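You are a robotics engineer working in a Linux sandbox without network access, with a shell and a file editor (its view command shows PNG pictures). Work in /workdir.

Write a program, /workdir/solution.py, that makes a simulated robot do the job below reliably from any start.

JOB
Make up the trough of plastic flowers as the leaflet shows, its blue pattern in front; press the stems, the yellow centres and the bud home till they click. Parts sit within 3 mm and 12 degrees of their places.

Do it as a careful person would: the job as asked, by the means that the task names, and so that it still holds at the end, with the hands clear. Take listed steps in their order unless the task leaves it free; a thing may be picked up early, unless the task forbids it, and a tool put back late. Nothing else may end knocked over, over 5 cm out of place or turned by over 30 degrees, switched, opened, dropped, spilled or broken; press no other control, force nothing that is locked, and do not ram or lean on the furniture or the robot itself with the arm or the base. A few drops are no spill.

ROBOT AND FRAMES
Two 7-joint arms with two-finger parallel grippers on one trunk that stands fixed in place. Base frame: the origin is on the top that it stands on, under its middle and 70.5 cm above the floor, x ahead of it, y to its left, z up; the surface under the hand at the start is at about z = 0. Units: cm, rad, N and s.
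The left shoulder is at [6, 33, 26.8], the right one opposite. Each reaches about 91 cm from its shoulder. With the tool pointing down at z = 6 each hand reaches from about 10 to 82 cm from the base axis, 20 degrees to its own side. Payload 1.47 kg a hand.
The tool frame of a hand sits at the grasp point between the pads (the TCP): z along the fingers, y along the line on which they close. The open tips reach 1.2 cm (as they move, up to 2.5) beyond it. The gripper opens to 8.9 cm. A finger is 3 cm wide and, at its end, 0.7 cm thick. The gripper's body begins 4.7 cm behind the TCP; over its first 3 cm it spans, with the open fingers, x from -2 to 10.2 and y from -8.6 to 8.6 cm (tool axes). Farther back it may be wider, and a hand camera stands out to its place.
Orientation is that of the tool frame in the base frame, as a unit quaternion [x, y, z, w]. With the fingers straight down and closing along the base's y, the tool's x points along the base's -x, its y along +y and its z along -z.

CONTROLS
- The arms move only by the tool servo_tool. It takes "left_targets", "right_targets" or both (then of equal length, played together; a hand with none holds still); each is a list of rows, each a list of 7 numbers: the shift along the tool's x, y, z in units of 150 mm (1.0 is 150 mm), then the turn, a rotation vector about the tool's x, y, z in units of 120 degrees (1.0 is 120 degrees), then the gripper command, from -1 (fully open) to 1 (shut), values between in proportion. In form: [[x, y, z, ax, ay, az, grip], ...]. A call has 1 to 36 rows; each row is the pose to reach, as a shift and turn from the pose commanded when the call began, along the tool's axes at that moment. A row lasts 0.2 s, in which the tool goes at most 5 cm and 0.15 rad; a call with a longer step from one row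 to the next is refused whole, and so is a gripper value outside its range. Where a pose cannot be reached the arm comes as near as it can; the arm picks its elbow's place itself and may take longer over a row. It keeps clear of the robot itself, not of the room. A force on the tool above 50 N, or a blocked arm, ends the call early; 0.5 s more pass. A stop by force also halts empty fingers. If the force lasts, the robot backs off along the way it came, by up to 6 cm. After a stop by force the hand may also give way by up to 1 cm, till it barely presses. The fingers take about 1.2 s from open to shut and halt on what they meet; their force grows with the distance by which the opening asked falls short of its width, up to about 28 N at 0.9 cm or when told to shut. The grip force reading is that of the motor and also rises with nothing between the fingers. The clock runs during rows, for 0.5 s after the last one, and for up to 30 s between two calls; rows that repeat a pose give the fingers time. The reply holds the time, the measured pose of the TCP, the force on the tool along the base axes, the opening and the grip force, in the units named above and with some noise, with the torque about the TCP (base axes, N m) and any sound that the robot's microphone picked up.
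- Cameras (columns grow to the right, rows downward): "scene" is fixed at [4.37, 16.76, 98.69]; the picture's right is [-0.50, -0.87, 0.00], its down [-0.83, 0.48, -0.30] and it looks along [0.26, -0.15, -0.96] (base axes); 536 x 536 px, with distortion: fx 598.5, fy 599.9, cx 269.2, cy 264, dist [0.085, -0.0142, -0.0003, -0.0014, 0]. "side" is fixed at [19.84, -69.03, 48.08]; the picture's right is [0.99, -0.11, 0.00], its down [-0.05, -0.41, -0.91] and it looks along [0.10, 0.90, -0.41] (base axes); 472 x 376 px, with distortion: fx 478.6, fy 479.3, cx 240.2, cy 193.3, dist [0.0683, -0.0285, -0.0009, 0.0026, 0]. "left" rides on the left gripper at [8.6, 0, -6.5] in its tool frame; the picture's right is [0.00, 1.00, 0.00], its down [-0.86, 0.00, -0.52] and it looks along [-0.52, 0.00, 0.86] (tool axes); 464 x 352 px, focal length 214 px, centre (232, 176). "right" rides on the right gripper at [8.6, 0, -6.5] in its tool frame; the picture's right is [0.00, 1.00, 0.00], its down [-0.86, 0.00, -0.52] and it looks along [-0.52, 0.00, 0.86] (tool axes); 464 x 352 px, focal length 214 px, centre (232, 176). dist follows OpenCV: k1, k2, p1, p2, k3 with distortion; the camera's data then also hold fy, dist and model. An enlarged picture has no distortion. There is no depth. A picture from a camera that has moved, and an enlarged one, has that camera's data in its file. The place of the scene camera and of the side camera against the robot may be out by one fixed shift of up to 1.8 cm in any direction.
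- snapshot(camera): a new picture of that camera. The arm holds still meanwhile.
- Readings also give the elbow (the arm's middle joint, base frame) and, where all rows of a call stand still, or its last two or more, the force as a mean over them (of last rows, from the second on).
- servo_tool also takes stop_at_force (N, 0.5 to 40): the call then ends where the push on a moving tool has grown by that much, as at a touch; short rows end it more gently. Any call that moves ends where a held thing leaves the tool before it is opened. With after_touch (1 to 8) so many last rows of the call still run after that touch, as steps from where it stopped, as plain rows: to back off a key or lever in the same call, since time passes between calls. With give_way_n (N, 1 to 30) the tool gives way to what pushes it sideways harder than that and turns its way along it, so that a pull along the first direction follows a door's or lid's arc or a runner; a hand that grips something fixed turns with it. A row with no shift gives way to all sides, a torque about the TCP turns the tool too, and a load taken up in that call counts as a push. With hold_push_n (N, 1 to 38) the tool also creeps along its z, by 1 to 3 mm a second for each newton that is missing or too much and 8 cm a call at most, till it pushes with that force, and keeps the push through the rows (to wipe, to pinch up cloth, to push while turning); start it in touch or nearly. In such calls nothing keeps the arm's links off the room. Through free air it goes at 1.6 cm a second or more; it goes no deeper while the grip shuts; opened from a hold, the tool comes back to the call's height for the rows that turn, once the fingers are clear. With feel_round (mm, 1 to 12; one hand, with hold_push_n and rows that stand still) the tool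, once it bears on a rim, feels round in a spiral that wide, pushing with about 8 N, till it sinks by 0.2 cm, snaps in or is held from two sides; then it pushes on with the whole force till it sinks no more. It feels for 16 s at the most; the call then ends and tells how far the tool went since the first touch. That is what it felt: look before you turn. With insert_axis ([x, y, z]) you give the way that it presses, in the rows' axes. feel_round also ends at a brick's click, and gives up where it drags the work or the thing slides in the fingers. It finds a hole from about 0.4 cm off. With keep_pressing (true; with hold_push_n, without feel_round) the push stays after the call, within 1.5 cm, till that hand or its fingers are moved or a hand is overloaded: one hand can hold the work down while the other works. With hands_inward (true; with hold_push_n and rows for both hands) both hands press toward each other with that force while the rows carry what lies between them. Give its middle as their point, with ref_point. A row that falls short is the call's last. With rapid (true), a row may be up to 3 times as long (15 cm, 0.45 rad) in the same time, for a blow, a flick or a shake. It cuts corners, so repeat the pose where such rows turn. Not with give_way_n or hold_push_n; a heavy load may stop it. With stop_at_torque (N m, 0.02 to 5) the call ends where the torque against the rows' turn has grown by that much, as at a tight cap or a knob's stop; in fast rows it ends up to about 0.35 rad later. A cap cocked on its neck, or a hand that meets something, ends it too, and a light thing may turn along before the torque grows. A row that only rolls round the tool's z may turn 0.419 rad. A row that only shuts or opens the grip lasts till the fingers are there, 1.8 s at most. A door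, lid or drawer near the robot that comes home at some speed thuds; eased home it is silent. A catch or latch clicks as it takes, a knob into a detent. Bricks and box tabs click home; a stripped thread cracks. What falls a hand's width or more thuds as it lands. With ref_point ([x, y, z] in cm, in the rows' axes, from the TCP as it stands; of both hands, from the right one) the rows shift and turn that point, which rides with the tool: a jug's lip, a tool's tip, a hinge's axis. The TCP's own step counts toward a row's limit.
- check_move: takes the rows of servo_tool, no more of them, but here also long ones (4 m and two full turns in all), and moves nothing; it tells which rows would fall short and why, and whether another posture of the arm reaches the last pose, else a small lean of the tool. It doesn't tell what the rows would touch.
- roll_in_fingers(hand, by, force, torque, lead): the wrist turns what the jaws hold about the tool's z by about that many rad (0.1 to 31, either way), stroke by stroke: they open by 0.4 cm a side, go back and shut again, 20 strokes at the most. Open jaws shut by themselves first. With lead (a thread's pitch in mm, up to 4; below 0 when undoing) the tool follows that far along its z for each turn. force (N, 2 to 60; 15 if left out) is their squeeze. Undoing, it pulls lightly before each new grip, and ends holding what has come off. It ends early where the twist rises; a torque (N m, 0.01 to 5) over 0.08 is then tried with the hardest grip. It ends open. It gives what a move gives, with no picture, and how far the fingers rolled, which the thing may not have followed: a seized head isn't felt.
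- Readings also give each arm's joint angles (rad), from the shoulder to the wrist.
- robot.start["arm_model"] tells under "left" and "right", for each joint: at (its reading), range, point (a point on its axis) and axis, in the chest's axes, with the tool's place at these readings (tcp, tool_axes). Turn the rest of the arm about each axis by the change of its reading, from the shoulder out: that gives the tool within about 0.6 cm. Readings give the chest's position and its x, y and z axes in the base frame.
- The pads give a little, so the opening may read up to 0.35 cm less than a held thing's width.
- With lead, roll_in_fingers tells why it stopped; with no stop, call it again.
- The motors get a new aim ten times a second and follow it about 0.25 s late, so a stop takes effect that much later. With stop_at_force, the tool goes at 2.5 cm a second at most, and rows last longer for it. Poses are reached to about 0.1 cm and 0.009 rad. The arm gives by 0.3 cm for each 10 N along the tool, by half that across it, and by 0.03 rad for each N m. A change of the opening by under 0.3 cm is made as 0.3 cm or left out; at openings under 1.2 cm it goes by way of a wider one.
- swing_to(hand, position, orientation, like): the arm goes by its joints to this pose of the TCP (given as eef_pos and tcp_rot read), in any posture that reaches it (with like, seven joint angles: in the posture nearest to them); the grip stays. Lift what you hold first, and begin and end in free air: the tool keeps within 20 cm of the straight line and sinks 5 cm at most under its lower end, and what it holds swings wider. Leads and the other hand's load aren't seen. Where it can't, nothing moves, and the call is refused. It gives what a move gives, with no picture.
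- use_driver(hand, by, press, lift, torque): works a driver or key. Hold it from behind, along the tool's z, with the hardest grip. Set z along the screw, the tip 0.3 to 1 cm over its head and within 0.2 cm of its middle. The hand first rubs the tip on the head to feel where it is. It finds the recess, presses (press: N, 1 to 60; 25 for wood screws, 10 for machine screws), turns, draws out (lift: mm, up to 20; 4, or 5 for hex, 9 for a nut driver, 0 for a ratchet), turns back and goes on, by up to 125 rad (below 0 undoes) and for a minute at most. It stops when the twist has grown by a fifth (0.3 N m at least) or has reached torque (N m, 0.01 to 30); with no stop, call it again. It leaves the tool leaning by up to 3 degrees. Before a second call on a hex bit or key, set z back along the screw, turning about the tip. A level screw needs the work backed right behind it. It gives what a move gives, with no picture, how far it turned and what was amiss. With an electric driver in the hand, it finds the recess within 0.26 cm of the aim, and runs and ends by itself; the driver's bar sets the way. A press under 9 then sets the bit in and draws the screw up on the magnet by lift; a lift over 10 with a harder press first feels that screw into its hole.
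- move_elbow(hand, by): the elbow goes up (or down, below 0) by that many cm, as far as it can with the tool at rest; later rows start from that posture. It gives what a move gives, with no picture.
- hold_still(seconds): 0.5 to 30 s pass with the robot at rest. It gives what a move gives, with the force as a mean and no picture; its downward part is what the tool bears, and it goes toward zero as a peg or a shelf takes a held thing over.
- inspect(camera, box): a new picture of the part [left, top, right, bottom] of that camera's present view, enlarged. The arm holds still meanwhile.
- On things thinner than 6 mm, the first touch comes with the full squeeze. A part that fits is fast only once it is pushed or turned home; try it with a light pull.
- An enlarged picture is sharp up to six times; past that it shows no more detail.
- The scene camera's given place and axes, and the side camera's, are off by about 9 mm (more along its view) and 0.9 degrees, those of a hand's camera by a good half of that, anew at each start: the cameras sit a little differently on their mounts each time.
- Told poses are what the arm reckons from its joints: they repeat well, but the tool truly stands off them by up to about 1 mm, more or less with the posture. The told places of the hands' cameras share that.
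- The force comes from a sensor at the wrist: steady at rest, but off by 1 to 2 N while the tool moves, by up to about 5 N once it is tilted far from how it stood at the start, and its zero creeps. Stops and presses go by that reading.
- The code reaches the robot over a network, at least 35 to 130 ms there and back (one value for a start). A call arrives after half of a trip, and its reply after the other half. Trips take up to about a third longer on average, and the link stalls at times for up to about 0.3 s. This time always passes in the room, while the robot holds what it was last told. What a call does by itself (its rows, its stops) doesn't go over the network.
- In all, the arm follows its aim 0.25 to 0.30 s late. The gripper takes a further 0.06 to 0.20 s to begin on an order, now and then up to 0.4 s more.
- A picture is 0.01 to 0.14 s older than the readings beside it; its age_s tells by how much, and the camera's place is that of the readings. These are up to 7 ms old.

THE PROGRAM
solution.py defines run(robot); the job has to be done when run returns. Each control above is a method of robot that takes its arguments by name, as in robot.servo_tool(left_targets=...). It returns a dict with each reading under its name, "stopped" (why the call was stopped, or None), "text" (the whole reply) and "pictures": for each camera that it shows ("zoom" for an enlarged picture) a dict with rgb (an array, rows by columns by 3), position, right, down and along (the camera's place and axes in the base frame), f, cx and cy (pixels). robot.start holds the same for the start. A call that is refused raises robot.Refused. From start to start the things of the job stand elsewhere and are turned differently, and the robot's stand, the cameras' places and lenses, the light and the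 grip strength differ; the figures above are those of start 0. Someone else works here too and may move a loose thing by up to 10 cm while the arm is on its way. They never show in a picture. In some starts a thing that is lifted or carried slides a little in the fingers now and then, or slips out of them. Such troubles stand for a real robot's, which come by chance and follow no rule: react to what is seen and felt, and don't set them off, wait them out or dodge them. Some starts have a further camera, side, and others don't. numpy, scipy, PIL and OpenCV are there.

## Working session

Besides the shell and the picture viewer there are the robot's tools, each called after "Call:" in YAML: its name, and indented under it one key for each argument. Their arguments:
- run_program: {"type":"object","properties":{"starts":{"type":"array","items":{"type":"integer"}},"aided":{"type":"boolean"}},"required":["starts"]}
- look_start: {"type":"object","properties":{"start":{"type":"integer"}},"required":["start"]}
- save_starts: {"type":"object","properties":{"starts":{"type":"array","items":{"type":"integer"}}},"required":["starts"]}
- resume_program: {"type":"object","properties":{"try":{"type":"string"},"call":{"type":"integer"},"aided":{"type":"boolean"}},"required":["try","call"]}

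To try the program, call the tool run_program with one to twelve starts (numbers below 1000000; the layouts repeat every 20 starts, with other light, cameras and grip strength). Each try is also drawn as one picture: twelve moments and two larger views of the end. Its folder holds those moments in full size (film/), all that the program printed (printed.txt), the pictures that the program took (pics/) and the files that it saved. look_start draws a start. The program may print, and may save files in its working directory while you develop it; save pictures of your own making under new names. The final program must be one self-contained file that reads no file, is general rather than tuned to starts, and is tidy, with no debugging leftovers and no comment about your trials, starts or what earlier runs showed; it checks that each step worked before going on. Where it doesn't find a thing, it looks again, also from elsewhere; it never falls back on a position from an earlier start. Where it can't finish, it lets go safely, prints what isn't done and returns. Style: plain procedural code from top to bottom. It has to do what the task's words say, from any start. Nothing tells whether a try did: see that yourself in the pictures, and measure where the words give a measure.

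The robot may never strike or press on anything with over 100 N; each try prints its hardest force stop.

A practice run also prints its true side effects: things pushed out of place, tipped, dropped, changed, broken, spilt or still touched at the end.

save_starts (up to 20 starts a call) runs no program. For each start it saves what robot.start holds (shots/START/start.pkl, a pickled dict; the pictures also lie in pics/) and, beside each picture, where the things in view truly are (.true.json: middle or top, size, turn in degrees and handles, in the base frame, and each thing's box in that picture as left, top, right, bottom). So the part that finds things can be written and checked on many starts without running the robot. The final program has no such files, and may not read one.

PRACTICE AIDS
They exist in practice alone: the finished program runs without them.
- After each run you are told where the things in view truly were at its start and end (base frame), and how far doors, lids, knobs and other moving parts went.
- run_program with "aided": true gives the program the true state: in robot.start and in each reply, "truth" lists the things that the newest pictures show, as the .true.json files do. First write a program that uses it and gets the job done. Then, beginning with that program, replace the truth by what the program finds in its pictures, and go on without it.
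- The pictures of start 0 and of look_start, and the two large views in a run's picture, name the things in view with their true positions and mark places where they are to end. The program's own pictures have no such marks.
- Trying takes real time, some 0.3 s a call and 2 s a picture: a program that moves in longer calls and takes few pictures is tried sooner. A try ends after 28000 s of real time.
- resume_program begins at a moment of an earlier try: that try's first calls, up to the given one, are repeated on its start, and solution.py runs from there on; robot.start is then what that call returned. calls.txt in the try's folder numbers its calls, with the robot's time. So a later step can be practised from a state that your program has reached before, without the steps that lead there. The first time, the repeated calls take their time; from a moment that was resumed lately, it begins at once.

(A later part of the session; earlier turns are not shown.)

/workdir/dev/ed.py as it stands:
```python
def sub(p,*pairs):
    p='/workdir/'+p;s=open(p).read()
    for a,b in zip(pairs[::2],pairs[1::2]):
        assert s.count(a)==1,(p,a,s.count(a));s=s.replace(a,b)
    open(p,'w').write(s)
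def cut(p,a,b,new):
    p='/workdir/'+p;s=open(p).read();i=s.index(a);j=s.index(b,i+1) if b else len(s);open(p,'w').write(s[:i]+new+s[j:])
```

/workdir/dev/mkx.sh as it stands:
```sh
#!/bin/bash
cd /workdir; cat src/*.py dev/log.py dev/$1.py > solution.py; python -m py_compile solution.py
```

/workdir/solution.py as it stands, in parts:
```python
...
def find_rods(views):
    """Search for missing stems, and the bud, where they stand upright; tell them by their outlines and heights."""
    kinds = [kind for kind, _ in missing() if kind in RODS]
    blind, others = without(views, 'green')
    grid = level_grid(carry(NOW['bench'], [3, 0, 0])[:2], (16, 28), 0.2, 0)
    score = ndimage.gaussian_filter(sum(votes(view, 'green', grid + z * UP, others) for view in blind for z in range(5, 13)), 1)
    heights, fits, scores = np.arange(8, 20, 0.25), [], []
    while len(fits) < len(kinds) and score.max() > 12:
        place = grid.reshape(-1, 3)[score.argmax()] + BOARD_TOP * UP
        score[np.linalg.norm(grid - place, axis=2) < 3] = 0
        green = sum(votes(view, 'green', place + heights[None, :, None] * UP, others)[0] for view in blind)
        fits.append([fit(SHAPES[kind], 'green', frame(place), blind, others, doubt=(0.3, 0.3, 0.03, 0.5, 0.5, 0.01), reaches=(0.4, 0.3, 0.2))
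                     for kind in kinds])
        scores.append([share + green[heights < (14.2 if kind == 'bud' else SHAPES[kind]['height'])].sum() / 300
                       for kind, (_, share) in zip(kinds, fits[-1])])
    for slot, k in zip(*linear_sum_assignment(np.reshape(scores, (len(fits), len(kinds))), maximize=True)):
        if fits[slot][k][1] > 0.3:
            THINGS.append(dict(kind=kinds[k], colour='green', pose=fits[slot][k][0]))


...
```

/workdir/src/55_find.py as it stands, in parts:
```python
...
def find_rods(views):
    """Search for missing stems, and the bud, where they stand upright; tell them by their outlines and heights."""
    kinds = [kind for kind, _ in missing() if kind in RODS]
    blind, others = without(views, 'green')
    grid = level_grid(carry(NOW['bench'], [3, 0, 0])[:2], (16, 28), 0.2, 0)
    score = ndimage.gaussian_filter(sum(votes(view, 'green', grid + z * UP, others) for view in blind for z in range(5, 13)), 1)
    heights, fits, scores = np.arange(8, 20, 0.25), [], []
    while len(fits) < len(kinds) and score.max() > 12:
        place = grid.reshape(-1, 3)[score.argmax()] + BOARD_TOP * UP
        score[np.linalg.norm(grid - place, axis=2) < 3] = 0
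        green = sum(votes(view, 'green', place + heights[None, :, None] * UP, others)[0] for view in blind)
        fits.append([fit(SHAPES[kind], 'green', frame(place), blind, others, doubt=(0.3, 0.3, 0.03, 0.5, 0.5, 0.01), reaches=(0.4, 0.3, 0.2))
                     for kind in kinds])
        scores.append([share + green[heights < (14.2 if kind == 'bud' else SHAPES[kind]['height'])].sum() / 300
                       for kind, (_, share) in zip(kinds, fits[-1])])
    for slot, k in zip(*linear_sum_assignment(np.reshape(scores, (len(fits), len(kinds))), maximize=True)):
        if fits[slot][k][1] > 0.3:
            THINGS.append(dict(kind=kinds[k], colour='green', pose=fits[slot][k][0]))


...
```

View /workdir/dev/v.png

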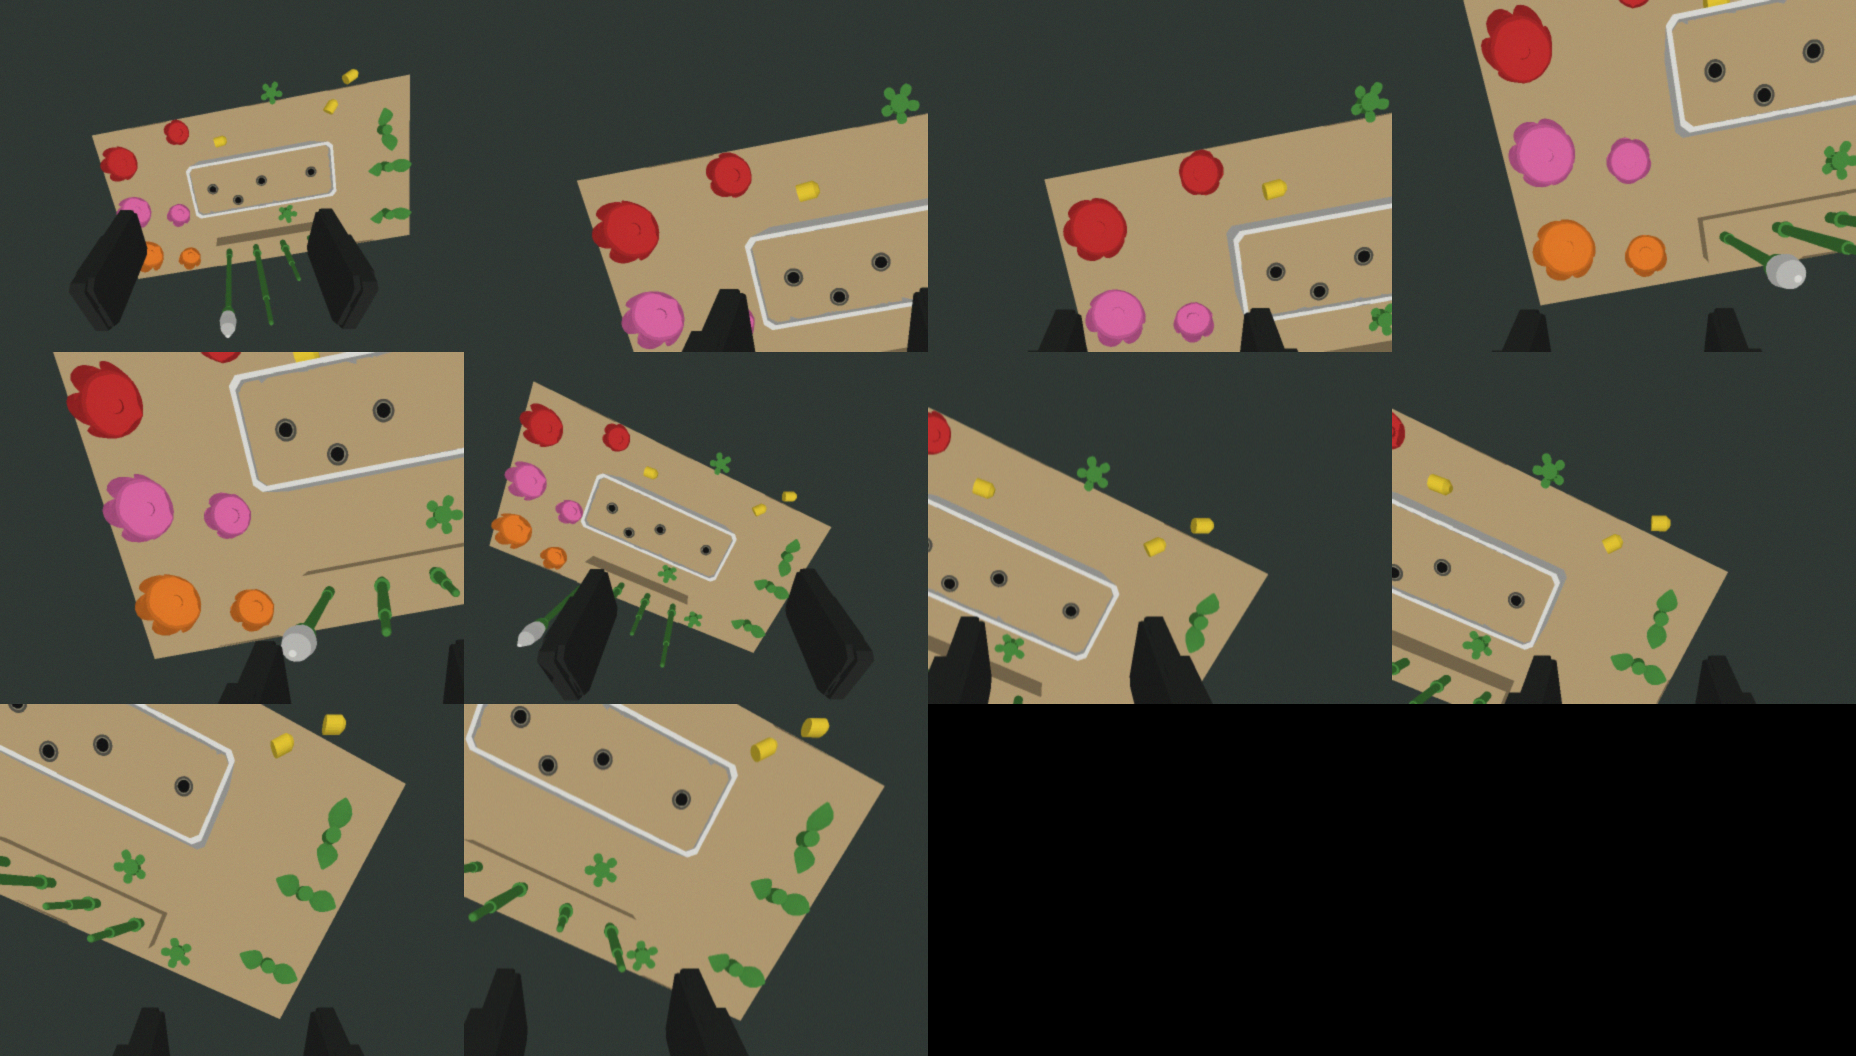

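```bash
cd /workdir; export OMP_NUM_THREADS=1 OPENBLAS_NUM_THREADS=1; sed "s|        scores.append(\[share + green|        print('peak',place,[round(s,2) for _,s in fits[-1]])\n        scores.append([share + green|" solution.py > /tmp/s8.py; SOL=/tmp/s8.py timeout 200 python dev/mock.py 8 2>&1 | grep -v "not home"
```

```text
   MOCK mount left [-0.44 -0.34  0.12] [ 0.4   0.22 -0.02]
   MOCK mount right [-0.33  0.3  -0.47] [ 0.17 -0.01  0.41]
peak [43.91 15.35  0.8 ] [np.float64(0.8), np.float64(0.63), np.float64(0.54), np.float64(0.42)]
peak [43.91 10.55  0.8 ] [np.float64(0.65), np.float64(0.66), np.float64(0.83), np.float64(0.49)]
peak [18.71 15.95  0.8 ] [np.float64(0.28), np.float64(0.24), np.float64(0.2), np.float64(0.21)]
peak [43.91  5.55  0.8 ] [np.float64(0.54), np.float64(0.6), np.float64(0.5), np.float64(0.6)]
ce_rack()
    ~~~~~~~~~~^^
  File "/tmp/s8.py", line 1323, in place_rack
    raise Trouble('the stems were not all found in their rack')
<run_path>.Trouble: the stems were not all found in their rack

MOCK start 8: 19 bad, robot time 90, pics 26, calls 44, cpu 15, trough [30.5 13.   0.8] -90
```

```bash
cd /workdir; export OMP_NUM_THREADS=1 OPENBLAS_NUM_THREADS=1; python - <<'E'
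exec(open('dev/ed.py').read())
sub('src/55_find.py',"while len(fits) < len(kinds) and score.max() > 12:","while kinds and len(fits) < len(kinds) + 4 and score.max() > 8:")
E
bash dev/mkx.sh t11; sed "s|        scores.append(\[share + green|        print('peak',place,[round(s,2) for _,s in fits[-1]])\n        scores.append([share + green|" solution.py > /tmp/s8.py; SOL=/tmp/s8.py timeout 60 python -u dev/mock.py 8 2>&1 | grep -v "not home"; head -5 /tmp/mock8/notes.txt
```

```text
   MOCK mount left [-0.44 -0.34  0.12] [ 0.4   0.22 -0.02]
   MOCK mount right [-0.33  0.3  -0.47] [ 0.17 -0.01  0.41]
peak [43.91 15.35  0.8 ] [np.float64(0.8), np.float64(0.63), np.float64(0.54), np.float64(0.42)]
peak [43.91 10.55  0.8 ] [np.float64(0.65), np.float64(0.66), np.float64(0.83), np.float64(0.49)]
peak [18.71 15.95  0.8 ] [np.float64(0.28), np.float64(0.24), np.float64(0.2), np.float64(0.21)]
peak [43.91  5.55  0.8 ] [np.float64(0.54), np.float64(0.6), np.float64(0.5), np.float64(0.6)]
peak [43.91 20.55  0.8 ] [np.float64(0.55), np.float64(0.81), np.float64(0.58), np.float64(0.48)]
90 missing []
100 examine-short s1.00 [44.01 15.48  6.73] d [0.01 0.03 0.04] r [ 0.  0. -0.] T0
107 GRIP short green left c4 lean 0 yaw 300 w0.82 gap 0.8427920817056103 F20.0 [0. 0. 0.] off [-0. -0. -0.] seat
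111 grasp-short s0.99 [-0.02  0.01  8.  ] d [-0.02 -0.    0.02] r [ 0. -0. -1.] gap 0.8427920817056103
122 holes-trough s0.26 [30.48 12.98  4.2 ] d [0.   0.02 0.  ] r [0. 0. 0.] 
```

Call:
run_program:
  starts: [40,42,43,48]
  aided: true

```text
start 40: the program ran to its end; ended at 52 s after 34 calls; force stops 0; side effects: none; picture: runs/028_start40/film.png
truly, at the start (base frame, cm): white flower trough middle [30.5, 8.0, 4.2], turned -90.0 degrees; leaf pair middle [26.8, 32.0, 1.7], turned -34.0 degrees; green calyx middle [17.7, 18.4, 0.6], turned -109.0 degrees; large red petal cup middle [19.7, -15.1, 2.0], turned 63.0 degrees; small red petal cup middle [17.5, -5.8, 1.1], turned -162.0 degrees; leaf pair middle [33.5, 30.5, 1.7], turned -90.0 degrees; green calyx middle [38.6, 14.6, 1.4], turned 44.0 degrees; large pink petal cup middle [33.5, -14.8, 2.0], turned -90.0 degrees; small pink petal cup middle [36.1, -8.1, 1.8], turned -5.0 degrees; leaf pair middle [42.5, 30.5, 1.7], turned -90.0 degrees; green calyx middle [44.1, 20.6, 1.4], turned -63.0 degrees; large orange petal cup middle [43.4, -17.5, 2.0], turned 9.0 degrees; small orange petal cup middle [44.3, -4.6, 1.8], turned 23.0 degrees; short green stem middle [44.0, 10.5, 6.7], turned 0.0 degrees; yellow flower centre middle [16.3, 27.9, 0.8], turned -163.0 degrees; long green stem middle [44.0, 5.5, 9.7], turned 0.0 degrees
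truly, at the end (base frame, cm): white flower trough middle [30.5, 8.0, 4.2], turned -90.0 degrees; leaf pair middle [26.8, 32.0, 1.7], turned -34.0 degrees; green calyx middle [17.7, 18.4, 0.6], turned -109.0 degrees; large red petal cup middle [19.7, -15.1, 2.0], turned 63.0 degrees; small red petal cup middle [17.5, -5.8, 1.1], turned -162.0 degrees; leaf pair middle [33.5, 30.5, 1.7], turned -90.0 degrees; green calyx middle [38.6, 14.6, 1.4], turned 44.0 degrees; large pink petal cup middle [33.5, -14.8, 2.0], turned -90.0 degrees; small pink petal cup middle [36.1, -8.1, 1.8], turned -5.0 degrees; leaf pair middle [42.5, 30.5, 1.7], turned -90.0 degrees; green calyx middle [44.1, 20.6, 1.4], turned -63.0 degrees; large orange petal cup middle [43.4, -17.5, 2.0], turned 9.0 degrees; small orange petal cup middle [44.3, -4.6, 1.8], turned 23.0 degrees; short green stem middle [44.0, 10.5, 6.7], turned 0.0 degrees; yellow flower centre middle [16.3, 27.9, 0.8], turned -163.0 degrees; long green stem middle [44.0, 5.5, 9.7], turned 0.0 degrees
~~~~~~^^^^^^^^^^^^^^^^^^
  File "solution.py", line 636, in take_posture
    raise Trouble(f'the {hand} arm did not take up its posture')
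<run_path>.Trouble: the right arm did not take up its posture

start 42: the program ran to its end; ended at 3191 s after 2041 calls; force stops 0; side effects: none; picture: runs/028_start42/film.png
truly, at the start (base frame, cm): white flower trough middle [30.5, 18.0, 4.2], turned -90.0 degrees; leaf pair middle [18.1, 39.7, 0.9], turned -178.0 degrees; green calyx middle [18.2, 29.9, 0.6], turned 165.0 degrees; large red petal cup middle [24.5, -4.8, 2.0], turned -90.0 degrees; small red petal cup middle [19.2, 5.5, 1.8], turned -123.0 degrees; leaf pair middle [33.5, 40.5, 1.7], turned -90.0 degrees; green calyx middle [39.5, 27.5, 1.4], turned 81.0 degrees; large pink petal cup middle [33.5, -4.8, 2.0], turned -90.0 degrees; small pink petal cup middle [34.2, 2.5, 1.8], turned 11.0 degrees; leaf pair middle [42.5, 40.5, 1.7], turned -90.0 degrees; green calyx middle [44.4, 30.0, 1.4], turned -5.0 degrees; large orange petal cup middle [42.5, -4.8, 2.0], turned -90.0 degrees; small orange petal cup middle [44.5, 2.8, 1.8], turned -90.0 degrees; short green stem middle [44.0, 20.5, 6.7], turned 0.0 degrees; yellow flower centre middle [23.3, 10.7, 1.6], turned -134.0 degrees; long green stem middle [44.0, 15.5, 9.7], turned 0.0 degrees
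truly, at the end (base frame, cm): white flower trough middle [30.4, 17.9, 4.2], turned -90.0 degrees; leaf pair middle [30.4, 17.9, 9.4], turned 157.0 degrees; green calyx middle [30.4, 17.9, 19.3], turned 123.0 degrees; large red petal cup middle [30.4, 25.4, 15.1], turned 91.0 degrees; small red petal cup middle [30.4, 25.4, 15.5], turned 54.0 degrees; leaf pair middle [30.3, 25.3, 9.4], turned -33.0 degrees; green calyx middle [30.4, 25.4, 13.3], turned 127.0 degrees; large pink petal cup middle [30.4, 17.9, 21.1], turned 148.0 degrees; small pink petal cup middle [30.4, 17.9, 21.5], turned -92.0 degrees; leaf pair middle [30.5, 10.4, 9.4], turned -30.0 degrees; green calyx middle [30.5, 10.4, 16.3], turned -21.0 degrees; large orange petal cup middle [30.5, 10.3, 18.1], turned -92.0 degrees; small orange petal cup middle [30.5, 10.3, 18.5], turned -19.0 degrees; short green stem middle [30.4, 25.4, 10.4], turned 145.0 degrees; yellow flower centre middle [23.4, 10.7, 1.6], turned -134.0 degrees; long green stem middle [30.4, 17.9, 13.4], turned 150.0 degrees
green short: the part does not go on
green leaf: the left arm did not take up its posture
green leaf: the leaf cannot be brought to its place in this hold
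green leaf: the right arm did not take up its posture
green leaf: the right arm did not take up its posture
green calyx: no hold for the calyx could be settled on
green calyx: no hold for the calyx could be settled on
green calyx: the right arm did not take up its posture
green calyx: the right arm did not take up its posture
green calyx: the right arm was stopped on its way
green calyx: the right arm was stopped on its way
red large: the right arm has come into an awkward posture
yellow centre: the fingers met something on their way to the centre
yellow centre: the fingers met something on their way to the centre
yellow centre: the right arm did not take up its posture
yellow centre: the right arm did not take up its posture
yellow centre: no yellow centre is in sight and within reach
yellow centre: no yellow centre is in sight and within reach
yellow centre: no yellow centre is in sight and within reach
yellow centre: no yellow centre is in sight and within reach
yellow centre: the left arm did not take up its posture
yellow centre: no yellow centre is in sight and within reach
yellow centre: no yellow centre is in sight and within reach

start 43: the program ran to its end; ended at 57 s after 42 calls; force stops 0; side effects: none; picture: runs/028_start43/film.png
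truly, at the start (base frame, cm): white flower trough middle [30.5, 13.0, 4.2], turned -90.0 degrees; leaf pair middle [25.6, 37.8, 1.7], turned -4.0 degrees; green calyx middle [26.5, 28.0, 1.4], turned -90.0 degrees; large red petal cup middle [17.5, -9.5, 1.3], turned 40.0 degrees; small red petal cup middle [21.6, 2.1, 1.8], turned -70.0 degrees; leaf pair middle [33.5, 35.5, 1.7], turned -90.0 degrees; green calyx middle [39.1, 22.1, 1.4], turned 100.0 degrees; large pink petal cup middle [35.3, -9.9, 2.0], turned -93.0 degrees; small pink petal cup middle [35.5, -2.2, 1.8], turned -90.0 degrees; leaf pair middle [42.5, 35.5, 1.7], turned -90.0 degrees; green calyx middle [44.5, 28.0, 1.4], turned -90.0 degrees; large orange petal cup middle [42.5, -9.8, 2.0], turned -90.0 degrees; small orange petal cup middle [44.5, -2.2, 1.8], turned -90.0 degrees; short green stem middle [44.0, 15.5, 6.7], turned 0.0 degrees; yellow flower centre middle [26.6, 32.3, 1.6], turned -134.0 degrees; long green stem middle [44.0, 10.5, 9.7], turned 0.0 degrees
truly, at the end (base frame, cm): white flower trough middle [30.5, 13.0, 4.2], turned -90.0 degrees; leaf pair middle [25.6, 37.8, 1.7], turned -4.0 degrees; green calyx middle [26.5, 28.0, 1.4], turned -90.0 degrees; large red petal cup middle [17.5, -9.5, 1.3], turned 40.0 degrees; small red petal cup middle [21.6, 2.1, 1.8], turned -70.0 degrees; leaf pair middle [33.5, 35.5, 1.7], turned -90.0 degrees; green calyx middle [39.1, 22.1, 1.4], turned 100.0 degrees; large pink petal cup middle [35.3, -9.9, 2.0], turned -93.0 degrees; small pink petal cup middle [35.5, -2.2, 1.8], turned -90.0 degrees; leaf pair middle [42.5, 35.5, 1.7], turned -90.0 degrees; green calyx middle [44.5, 28.0, 1.4], turned -90.0 degrees; large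 orange petal cup middle [42.5, -9.8, 2.0], turned -90.0 degrees; small orange petal cup middle [44.5, -2.2, 1.8], turned -90.0 degrees; short green stem middle [44.0, 15.5, 6.7], turned 0.0 degrees; yellow flower centre middle [26.6, 32.3, 1.6], turned -134.0 degrees; long green stem middle [44.0, 10.5, 9.7], turned 0.0 degrees
~~~~~~^^^^^^^^^^^^^^^^^^
  File "solution.py", line 636, in take_posture
    raise Trouble(f'the {hand} arm did not take up its posture')
<run_path>.Trouble: the right arm did not take up its posture

start 48: the program ran to its end; ended at 51 s after 40 calls; force stops 0; side effects: none; picture: runs/028_start48/film.png
truly, at the start (base frame, cm): white flower trough middle [30.5, 13.0, 4.2], turned -90.0 degrees; leaf pair middle [27.0, 35.3, 1.7], turned 9.0 degrees; green calyx middle [17.7, 17.4, 0.6], turned -71.0 degrees; large red petal cup middle [24.5, -9.8, 2.0], turned -90.0 degrees; small red petal cup middle [21.2, 0.9, 1.8], turned 167.0 degrees; leaf pair middle [33.5, 35.5, 1.7], turned -90.0 degrees; green calyx middle [39.0, 17.2, 1.4], turned -137.0 degrees; large pink petal cup middle [33.5, -9.8, 2.0], turned -90.0 degrees; small pink petal cup middle [35.5, -2.2, 1.8], turned -90.0 degrees; leaf pair middle [42.5, 35.5, 1.7], turned -90.0 degrees; green calyx middle [45.6, 25.4, 1.4], turned 71.0 degrees; large orange petal cup middle [42.5, -9.8, 2.0], turned -90.0 degrees; small orange petal cup middle [44.5, -2.2, 1.8], turned -90.0 degrees; short green stem middle [44.0, 15.5, 6.7], turned 0.0 degrees; yellow flower centre middle [23.9, 7.7, 1.6], turned 95.0 degrees; long green stem middle [44.0, 10.5, 9.7], turned 0.0 degrees
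truly, at the end (base frame, cm): white flower trough middle [30.5, 13.0, 4.2], turned -90.0 degrees; leaf pair middle [27.0, 35.3, 1.7], turned 9.0 degrees; green calyx middle [17.7, 17.4, 0.6], turned -71.0 degrees; large red petal cup middle [24.5, -9.8, 2.0], turned -90.0 degrees; small red petal cup middle [21.2, 0.9, 1.8], turned 167.0 degrees; leaf pair middle [33.5, 35.5, 1.7], turned -90.0 degrees; green calyx middle [39.0, 17.2, 1.4], turned -137.0 degrees; large pink petal cup middle [33.5, -9.8, 2.0], turned -90.0 degrees; small pink petal cup middle [35.5, -2.2, 1.8], turned -90.0 degrees; leaf pair middle [42.5, 35.5, 1.7], turned -90.0 degrees; green calyx middle [45.6, 25.4, 1.4], turned 71.0 degrees; large orange petal cup middle [42.5, -9.8, 2.0], turned -90.0 degrees; small orange petal cup middle [44.5, -2.2, 1.8], turned -90.0 degrees; short green stem middle [44.0, 15.5, 6.7], turned 0.0 degrees; yellow flower centre middle [23.9, 7.7, 1.6], turned 95.0 degrees; long green stem middle [44.0, 10.5, 9.7], turned 0.0 degrees
~~~~~~^^^^^^^^^^^^^^^^^^
  File "solution.py", line 636, in take_posture
    raise Trouble(f'the {hand} arm did not take up its posture')
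<run_path>.Trouble: the right arm did not take up its posture
```

```bash
cd /workdir; for s in 40 43 48; do echo == $s; cut -c1-330 runs/028_start$s/notes.txt | head -12; tail -12 runs/028_start$s/calls.txt | cut -c1-200; done; grep -E "SWING|REFUSED|CHECK|TEXT|TROUBLE" runs/028_start42/notes.txt | cut -c1-260 | head -70
```

```text
== 40
52 SWING None [ 0.44  0.01  0.48  1.84  0.24  1.44 -2.11] [ 0.12  0.01  0.79  1.84  0.24  1.44 -2.11]
52 , goals, lambda joints: min([99, *best_postures(hand, poses, around, joints[None])[1]]) < costs[0] + 1.5)
    ~~~~~^^^^^^^^^^^^^^^^^^^^^^^^^^^^^^^^^^^^^^^^^^^^^^^^^^^^^^^^^^^^^^^^^^^^^^^^^^^^^^^^^^^^^^^^^^^^^^^^^^^^^^^^^^^^^^
  File "solution.py", line 670, in swing
    return travel(hand, way, around, will_do)
  File "solution.py", line 656, in travel
    take_posture(hand, leg[count])
    ~~~~~~~~~~~~^^^^^^^^^^^^^^^^^^
  File "solution.py", line 636, in take_posture
    raise Trouble(f'the {hand} arm did not take up its posture')
<run_path>.Trouble: the right arm did not take up its posture

23 39.9 s swing_to
24 40.8 s servo_tool
25 42.0 s servo_tool
26 43.2 s swing_to
27 44.3 s servo_tool
28 45.5 s swing_to
29 46.7 s servo_tool
30 47.9 s swing_to
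31 49.0 s servo_tool
32 50.1 s swing_to
33 51.2 s servo_tool
34 52.3 s swing_to
== 43
57 on.py", line 687, in park
    swing(hand, [ARMS[hand]['park']], lambda joints: abs(joints - ARMS[hand]['park']).max() < 0.35)
    ~~~~~^^^^^^^^^^^^^^^^^^^^^^^^^^^^^^^^^^^^^^^^^^^^^^^^^^^^^^^^^^^^^^^^^^^^^^^^^^^^^^^^^^^^^^^^^^
  File "solution.py", line 670, in swing
    return travel(hand, way, around, will_do)
  File "solution.py", line 656, in travel
    take_posture(hand, leg[count])
    ~~~~~~~~~~~~^^^^^^^^^^^^^^^^^^
  File "solution.py", line 636, in take_posture
    raise Trouble(f'the {hand} arm did not take up its posture')
<run_path>.Trouble: the right arm did not take up its posture

31 43.7 s servo_tool
32 44.8 s hold_still
33 44.9 s inspect
34 45.0 s inspect
35 45.1 s inspect
36 47.1 s servo_tool
37 48.2 s hold_still
38 48.3 s inspect
39 48.4 s inspect
40 48.5 s inspect
41 55.6 s servo_tool
42 56.8 s swing_to
== 48
51 SWING None [ 0.37 -0.04 -0.16  1.57  0.07  1.68 -1.07] [ 0.09 -0.04  0.11  1.57  0.07  1.68 -1.07]
51 on.py", line 687, in park
    swing(hand, [ARMS[hand]['park']], lambda joints: abs(joints - ARMS[hand]['park']).max() < 0.35)
    ~~~~~^^^^^^^^^^^^^^^^^^^^^^^^^^^^^^^^^^^^^^^^^^^^^^^^^^^^^^^^^^^^^^^^^^^^^^^^^^^^^^^^^^^^^^^^^^
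  File "solution.py", line 670, in swing
    return travel(hand, way, around, will_do)
  File "solution.py", line 656, in travel
    take_posture(hand, leg[count])
    ~~~~~~~~~~~~^^^^^^^^^^^^^^^^^^
  File "solution.py", line 636, in take_posture
    raise Trouble(f'the {hand} arm did not take up its posture')
<run_path>.Trouble: the right arm did not take up its posture
29 39.1 s servo_tool
30 40.2 s hold_still
31 40.2 s inspect
32 40.3 s inspect
33 40.4 s inspect
34 42.0 s servo_tool
35 43.0 s hold_still
36 43.1 s inspect
37 43.1 s inspect
38 43.2 s inspect
39 50.2 s servo_tool
40 51.4 s swing_to
205 TROUBLE the part does not go on
622 SWING None [ 0.33 -0.02  0.35  1.92  0.12  1.76  0.09] [ 0.62 -0.02  0.05  1.91  0.11  1.76  0.09]
622 TROUBLE the left arm did not take up its posture
659 TROUBLE the leaf cannot be brought to its place in this hold
744 TROUBLE the right arm did not take up its posture
769 SWING None [ 0.3  -0.05 -0.14  1.51  0.01  1.72 -0.83] [ 0.03 -0.05  0.13  1.52  0.02  1.72 -0.84]
769 TROUBLE the right arm did not take up its posture
1040 TROUBLE no hold for the calyx could be settled on
1118 TROUBLE no hold for the calyx could be settled on
1168 TROUBLE the right arm did not take up its posture
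1193 SWING None [ 0.31 -0.05 -0.14  1.51  0.01  1.73 -0.83] [ 0.03 -0.05  0.13  1.52  0.02  1.72 -0.84]
1193 TROUBLE the right arm did not take up its posture
1378 TEXT None ['right hand out of reach, approached as far as the arm can: row 1 (row 1: the arm would meet the other arm; short by 1.5 cm and 0.0 rad)']
1398 TEXT None ['right hand out of reach, approached as far as the arm can: row 1 (row 1: the arm would meet the other arm; short by 2.0 cm and 0.0 rad)']
1398 TROUBLE the right arm was stopped on its way
1403 TEXT None ['right hand out of reach, approached as far as the arm can: row 2 (row 2: the arm would meet the other arm; short by 1.7 cm and 0.0 rad)']
1404 TEXT None ['right hand out of reach, approached as far as the arm can: row 1 (row 1: the arm would meet the other arm; short by 1.9 cm and 0.0 rad)']
1404 TROUBLE the right arm was stopped on its way
1592 TROUBLE the right arm has come into an awkward posture
2275 TROUBLE the fingers met something on their way to the centre
2444 TROUBLE the fingers met something on their way to the centre
2506 TROUBLE the right arm did not take up its posture
2532 SWING None [ 0.32 -0.04 -0.14  1.51  0.02  1.72 -0.85] [ 0.04 -0.04  0.13  1.5   0.03  1.72 -0.86]
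2532 TROUBLE the right arm did not take up its posture
2791 TROUBLE no yellow centre is in sight and within reach
2791 TROUBLE no yellow centre is in sight and within reach
2850 TROUBLE no yellow centre is in sight and within reach
2952 TROUBLE no yellow centre is in sight and within reach
2969 SWING None [-0.24 -0.02 -0.07  1.04 -0.06  2.19 -1.8 ] [-0.53 -0.02  0.21  1.04 -0.05  2.19 -1.81]
2969 TROUBLE the left arm did not take up its posture
3060 TROUBLE no yellow centre is in sight and within reach
3161 TROUBLE no yellow centre is in sight and within reach
```

```bash
cd /workdir; awk '$1<1420' runs/028_start42/notes.txt | grep -vE "^[0-9]+ (grasp|pin|holes)" | cut -c1-170 | head -150
```

```text
92 missing []
137 examine-short s1.00 [43.9  20.58  6.6 ] d [-0.18  0.06 -0.04] r [0. 1. 5.] T0
146 GRIP short green left c5 lean 0 yaw 305 w0.82 gap 0.83 F27.9 [0.7 0.5 1.9] off [ 0.01 -0.05  0.04] seat
179 thread (0, 0) left 2.28 entry 2.50 lean 0 yaw 92 off [0.03 0.01] [0.  0.5 0.3]
183 thread (1, 0) left 2.30 entry 2.50 lean 0 yaw 92 off [0.06 0.04] [-0.2  0.7  0.2]
187 thread (-1, 0) left 2.45 entry 2.50 lean 0 yaw 92 off [ 0.06 -0.01] [-0.2  1.   0.7]
191 thread (0, 1) left 2.31 entry 2.50 lean 0 yaw 92 off [0.06 0.03] [0.4 0.1 0.2]
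195 thread (0, -1) left 2.46 entry 2.50 lean 0 yaw 92 off [ 0.   -0.03] [-0.2  0.3  0.6]
199 thread (2, 0) left 2.46 entry 2.50 lean 0 yaw 92 off [ 0.02 -0.01] [-0.3  0.7  0.9]
204 thread (-2, 0) left 2.45 entry 2.50 lean 0 yaw 92 off [0.04 0.03] [-0.4  0.   0.9]
205 TROUBLE the part does not go on
227 thread (0, 0) left 0.09 entry 2.50 lean 0 yaw 92 off [ 0.04 -0.02] [-0.2  0.2  0.7]
230 push 4 False [-7.5  2.9 24.8] [ 0.1  -0.05 -0.07]
246 ['heard: snap']
246 push 6 True [-0.5  0.5 26.2] [ 0.09 -0.02 -0.17]
255 examine-short s0.99 [30.44 25.45 10.32] d [-0.03  0.02  0.03] r [-0. -0. -3.] T0
255 SEAT short 0 [ 0.01 -0.02  0.03] T0 spin -3 True
280 examine-medium s1.00 [44.02 25.58  8.13] d [-0.02  0.04 -0.06] r [ 0.  0. -5.] T0
288 GRIP medium green left c2 lean -1 yaw 235 w0.82 gap 0.83 F28.2 [-0.2  0.8  0.2] off [-0. -0.  0.] seat
326 thread (0, 0) left 0.11 entry 2.50 lean 0 yaw 29 off [-0.   -0.02] [-0.6  0.8  0.6]
330 push 5 False [-3.9  3.2 25.5] [ 0.06 -0.11 -0.07]
353 ['heard: snap']
353 push 6 True [-1.9  1.5 25.4] [ 0.01 -0.03 -0.16]
362 examine-medium s0.99 [30.44 10.65 11.84] d [0.03 0.17 0.05] r [ 0. -0.  2.] T0
362 SEAT medium 2 [-0.21  0.05  0.05] T0 spin 2 True
376 examine-long s1.00 [43.91 15.59  9.6 ] d [-0.17  0.12 -0.07] r [0. 0. 4.] T0
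384 GRIP long green left c2 lean -1 yaw 305 w0.82 gap 0.83 F27.8 [-0.1  0.8  0.2] off [-0.03  0.01 -0.04] seat
419 thread (0, 0) left 0.11 entry 2.50 lean 0 yaw 91 off [ 0.05 -0.01] [-0.2  0.5  0.7]
423 push 5 False [-4.2  1.5 25.3] [ 0.13 -0.13 -0.08]
438 ['heard: snap']
438 push 6 True [-0.8  0.9 25. ] [ 0.09 -0.03 -0.15]
448 examine-long s0.98 [30.42 17.98 13.35] d [-0.    0.04  0.03] r [-0. -0. -9.] T0
448 SEAT long 1 [-0.01 -0.    0.03] T0 spin 6 True
480 examine-leaf s0.98 [33.46 40.57  1.65] d [-0.16 -0.01 -0.03] r [ 1.  0. -0.] T0
488 GRIP leaf green left c12 lean 0 yaw 270 w2.05 gap 1.73 F7.6 [-0.4  1.   0.4] off [-0.03  0.06 -0.01] seat
520 thread (0, 0) left 3.48 entry 7.19 lean 0 yaw 330 off [-0.02 -0.06] [-0.4  0.9  0.8]
528 thread (1, 0) left -0.17 entry 7.19 lean 0 yaw 330 off [0.05 0.05] [0.1 0.5 0.4]
541 examine-leaf s0.98 [30.33 25.54  9.25] d [-0.08  0.02 -0.09] r [-0.  0. -3.] T0
541 SEAT leaf 0 [-0.09 -0.03 -0.09] T0 spin -3 False
556 examine-leaf s0.91 [42.46 40.61  1.67] d [-0.15  0.01 -0.02] r [1. 0. 0.] T1
562 GRIP leaf green left c12 lean -30 yaw 270 w1.58 gap 1.28 F11.9 [-0.7  0.5  0.4] off [-0.04 -0.01  0.  ] seat
587 thread (0, 0) left 7.11 entry 10.74 lean -30 yaw 330 off [-0.02  0.  ] [-0.9  0.6  0.4]
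591 thread (1, 0) left 7.13 entry 10.74 lean -30 yaw 330 off [0.01 0.02] [-0.8  0.7  0.5]
602 thread (-1, 0) left -0.07 entry 10.74 lean -30 yaw 330 off [ 0.03 -0.04] [0.  0.8 0.7]
615 examine-leaf s0.97 [30.32 10.68  9.29] d [-0.02  0.   -0.09] r [0. 0. 0.] T0
615 SEAT leaf 2 [-0.03 -0.01 -0.09] T0 spin 0 False
622 SWING None [ 0.33 -0.02  0.35  1.92  0.12  1.76  0.09] [ 0.62 -0.02  0.05  1.91  0.11  1.76  0.09]
622 TROUBLE the left arm did not take up its posture
649 examine-leaf s0.76 [17.92 39.63  0.86] d [-0.28 -0.14 -0.02] r [ 2. -4. -2.] T5
656 GRIP leaf green left c27 lean -26 yaw 3 w1.58 gap 1.28 F10.7 [-0.2  1.1  0. ] off [ 0.04  0.04 -0.01] seat
659 TROUBLE the leaf cannot be brought to its place in this hold
690 down [27.74  1.92  0.82] lean -33 yaw 329 [-0.2  0.8 -0.1]
744 TROUBLE the right arm did not take up its posture
769 SWING None [ 0.3  -0.05 -0.14  1.51  0.01  1.72 -0.83] [ 0.03 -0.05  0.13  1.52  0.02  1.72 -0.84]
769 TROUBLE the right arm did not take up its posture
836 trough [30.53 18.02  0.8 ] -90.00000000000001 29.49531364440918 [30.42 17.93  0.72]
836 found [] []
858 examine-leaf s0.94 [27.67  2.11  1.66] d [-0.07  0.19 -0.03] r [0. 0. 8.] T0
866 GRIP leaf green left c18 lean -30 yaw 339 w1.58 gap 1.28 F11.3 [ 0.2  1.1 -0.2] off [-0.06 -0.04 -0.02] seat
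890 thread (0, 0) left 7.38 entry 10.99 lean -30 yaw 331 off [-0.03 -0.03] [0.3 1.  0.2]
901 thread (1, 0) left -0.12 entry 10.99 lean -30 yaw 331 off [-0.03 -0.02] [ 0.6  0.9 -0.3]
914 examine-leaf s0.94 [30.27 18.17  9.36] d [-0.13  0.13 -0.06] r [0. 0. 7.] T0
914 SEAT leaf 1 [-0.18  0.05 -0.06] T0 spin 7 False
930 examine-calyx s0.99 [39.44 27.52  1.37] d [-0.14 -0.07 -0.02] r [ 0. -0.  0.] T0
936 GRIP calyx green left c4 lean 0 yaw 352 w3.32 gap 3.07 F18.1 [0.  0.8 0.3] off [ 0.12 -0.04 -0.  ] seat
961 thread (0, 0) left 0.04 entry 3.65 lean 0 yaw 47 off [ 0.05 -0.01] [0.  0.9 2.8]
971 examine-calyx s0.99 [30.46 25.54 13.29] d [0.04 0.01 0.12] r [-0. -0. -1.] T0
971 SEAT calyx 0 [-0.    0.04  0.12] T0 spin -1 False
990 examine-calyx s0.99 [44.37 29.96  1.37] d [-0.11 -0.14 -0.03] r [ 0. -0.  0.] T0
1000 examine-calyx s1.01 [44.37 29.98  1.37] d [0.01 0.03 0.  ] r [-0. -0. -0.] T0
1010 examine-calyx s0.97 [44.36 29.95  1.37] d [-0.01 -0.03  0.  ] r [ 0.  0. -0.] T0
1020 examine-calyx s0.98 [44.38 29.95  1.37] d [ 0.02 -0.   -0.01] r [-0. -0.  0.] T0
1030 examine-calyx s1.00 [44.38 29.97  1.37] d [-0.    0.02  0.01] r [ 0. -0. -0.] T0
1040 examine-calyx s1.01 [44.38 29.98  1.37] d [ 0.    0.01 -0.  ] r [-0.  0. -0.] T0
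1040 TROUBLE no hold for the calyx could be settled on
1053 examine-calyx s0.98 [44.39 30.    1.38] d [0.01 0.02 0.  ] r [ 0. -0.  0.] T0
1063 examine-calyx s0.98 [44.37 29.96  1.38] d [-0.02 -0.04  0.  ] r [-0.  0.  0.] T0
1077 examine-calyx s1.00 [44.38 29.97  1.37] d [ 0.    0.01 -0.01] r [ 0. -0.  0.] T0
1087 examine-calyx s1.01 [44.36 29.97  1.37] d [-0.01  0.    0.  ] r [-0.  0. -0.] T0
1104 examine-calyx s1.00 [44.38 29.96  1.37] d [ 0.01 -0.01 -0.  ] r [ 0. -0.  0.] T0
1118 examine-calyx s0.97 [44.38 29.98  1.38] d [-0.    0.02  0.  ] r [ 0. -0.  0.] T0
1118 TROUBLE no hold for the calyx could be settled on
1168 TROUBLE the right arm did not take up its posture
1193 SWING None [ 0.31 -0.05 -0.14  1.51  0.01  1.73 -0.83] [ 0.03 -0.05  0.13  1.52  0.02  1.72 -0.84]
1193 TROUBLE the right arm did not take up its posture
1260 trough [30.53 18.02  0.8 ] -90.00000000000001 25.310348510742188 [30.42 17.93  0.72]
1260 found [] []
1294 examine-calyx s1.00 [44.38 29.96  1.37] d [ 0.   -0.02 -0.  ] r [-0.  0. -0.] T0
1300 GRIP calyx green left c10 lean 0 yaw 86 w3.35 gap 3.07 F17.8 [1.  0.5 0.6] off [ 0.04 -0.09  0.  ] seat
1326 thread (0, 0) left 0.03 entry 3.65 lean 0 yaw 87 off [ 0.02 -0.04] [0.8 0.4 0.3]
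1335 examine-calyx s0.98 [30.41 10.46 16.14] d [ 0.01 -0.09 -0.04] r [-0.  0. -0.] T0
1335 SEAT calyx 2 [ 0.09  0.01 -0.04] T0 spin -0 False
1375 examine-calyx s0.77 [18.26 29.84  0.58] d [-0.01 -0.15  0.  ] r [ 0. -0.  0.] T0
1378 TEXT None ['right hand out of reach, approached as far as the arm can: row 1 (row 1: the arm would meet the other arm; short by 1.5 cm and 0.0 rad)']
1393 examine-calyx s0.85 [18.24 29.82  0.58] d [-0.01 -0.02  0.  ] r [-0. -0. -0.] T0
1398 TEXT None ['right hand out of reach, approached as far as the arm can: row 1 (row 1: the arm would meet the other arm; short by 2.0 cm and 0.0 rad)']
1398 TROUBLE the right arm was stopped on its way
1403 TEXT None ['right hand out of reach, approached as far as the arm can: row 2 (row 2: the arm would meet the other arm; short by 1.7 cm and 0.0 rad)']
1404 TEXT None ['right hand out of reach, approached as far as the arm can: row 1 (row 1: the arm would meet the other arm; short by 1.9 cm and 0.0 rad)']
1404 TROUBLE the right arm was stopped on its way
```

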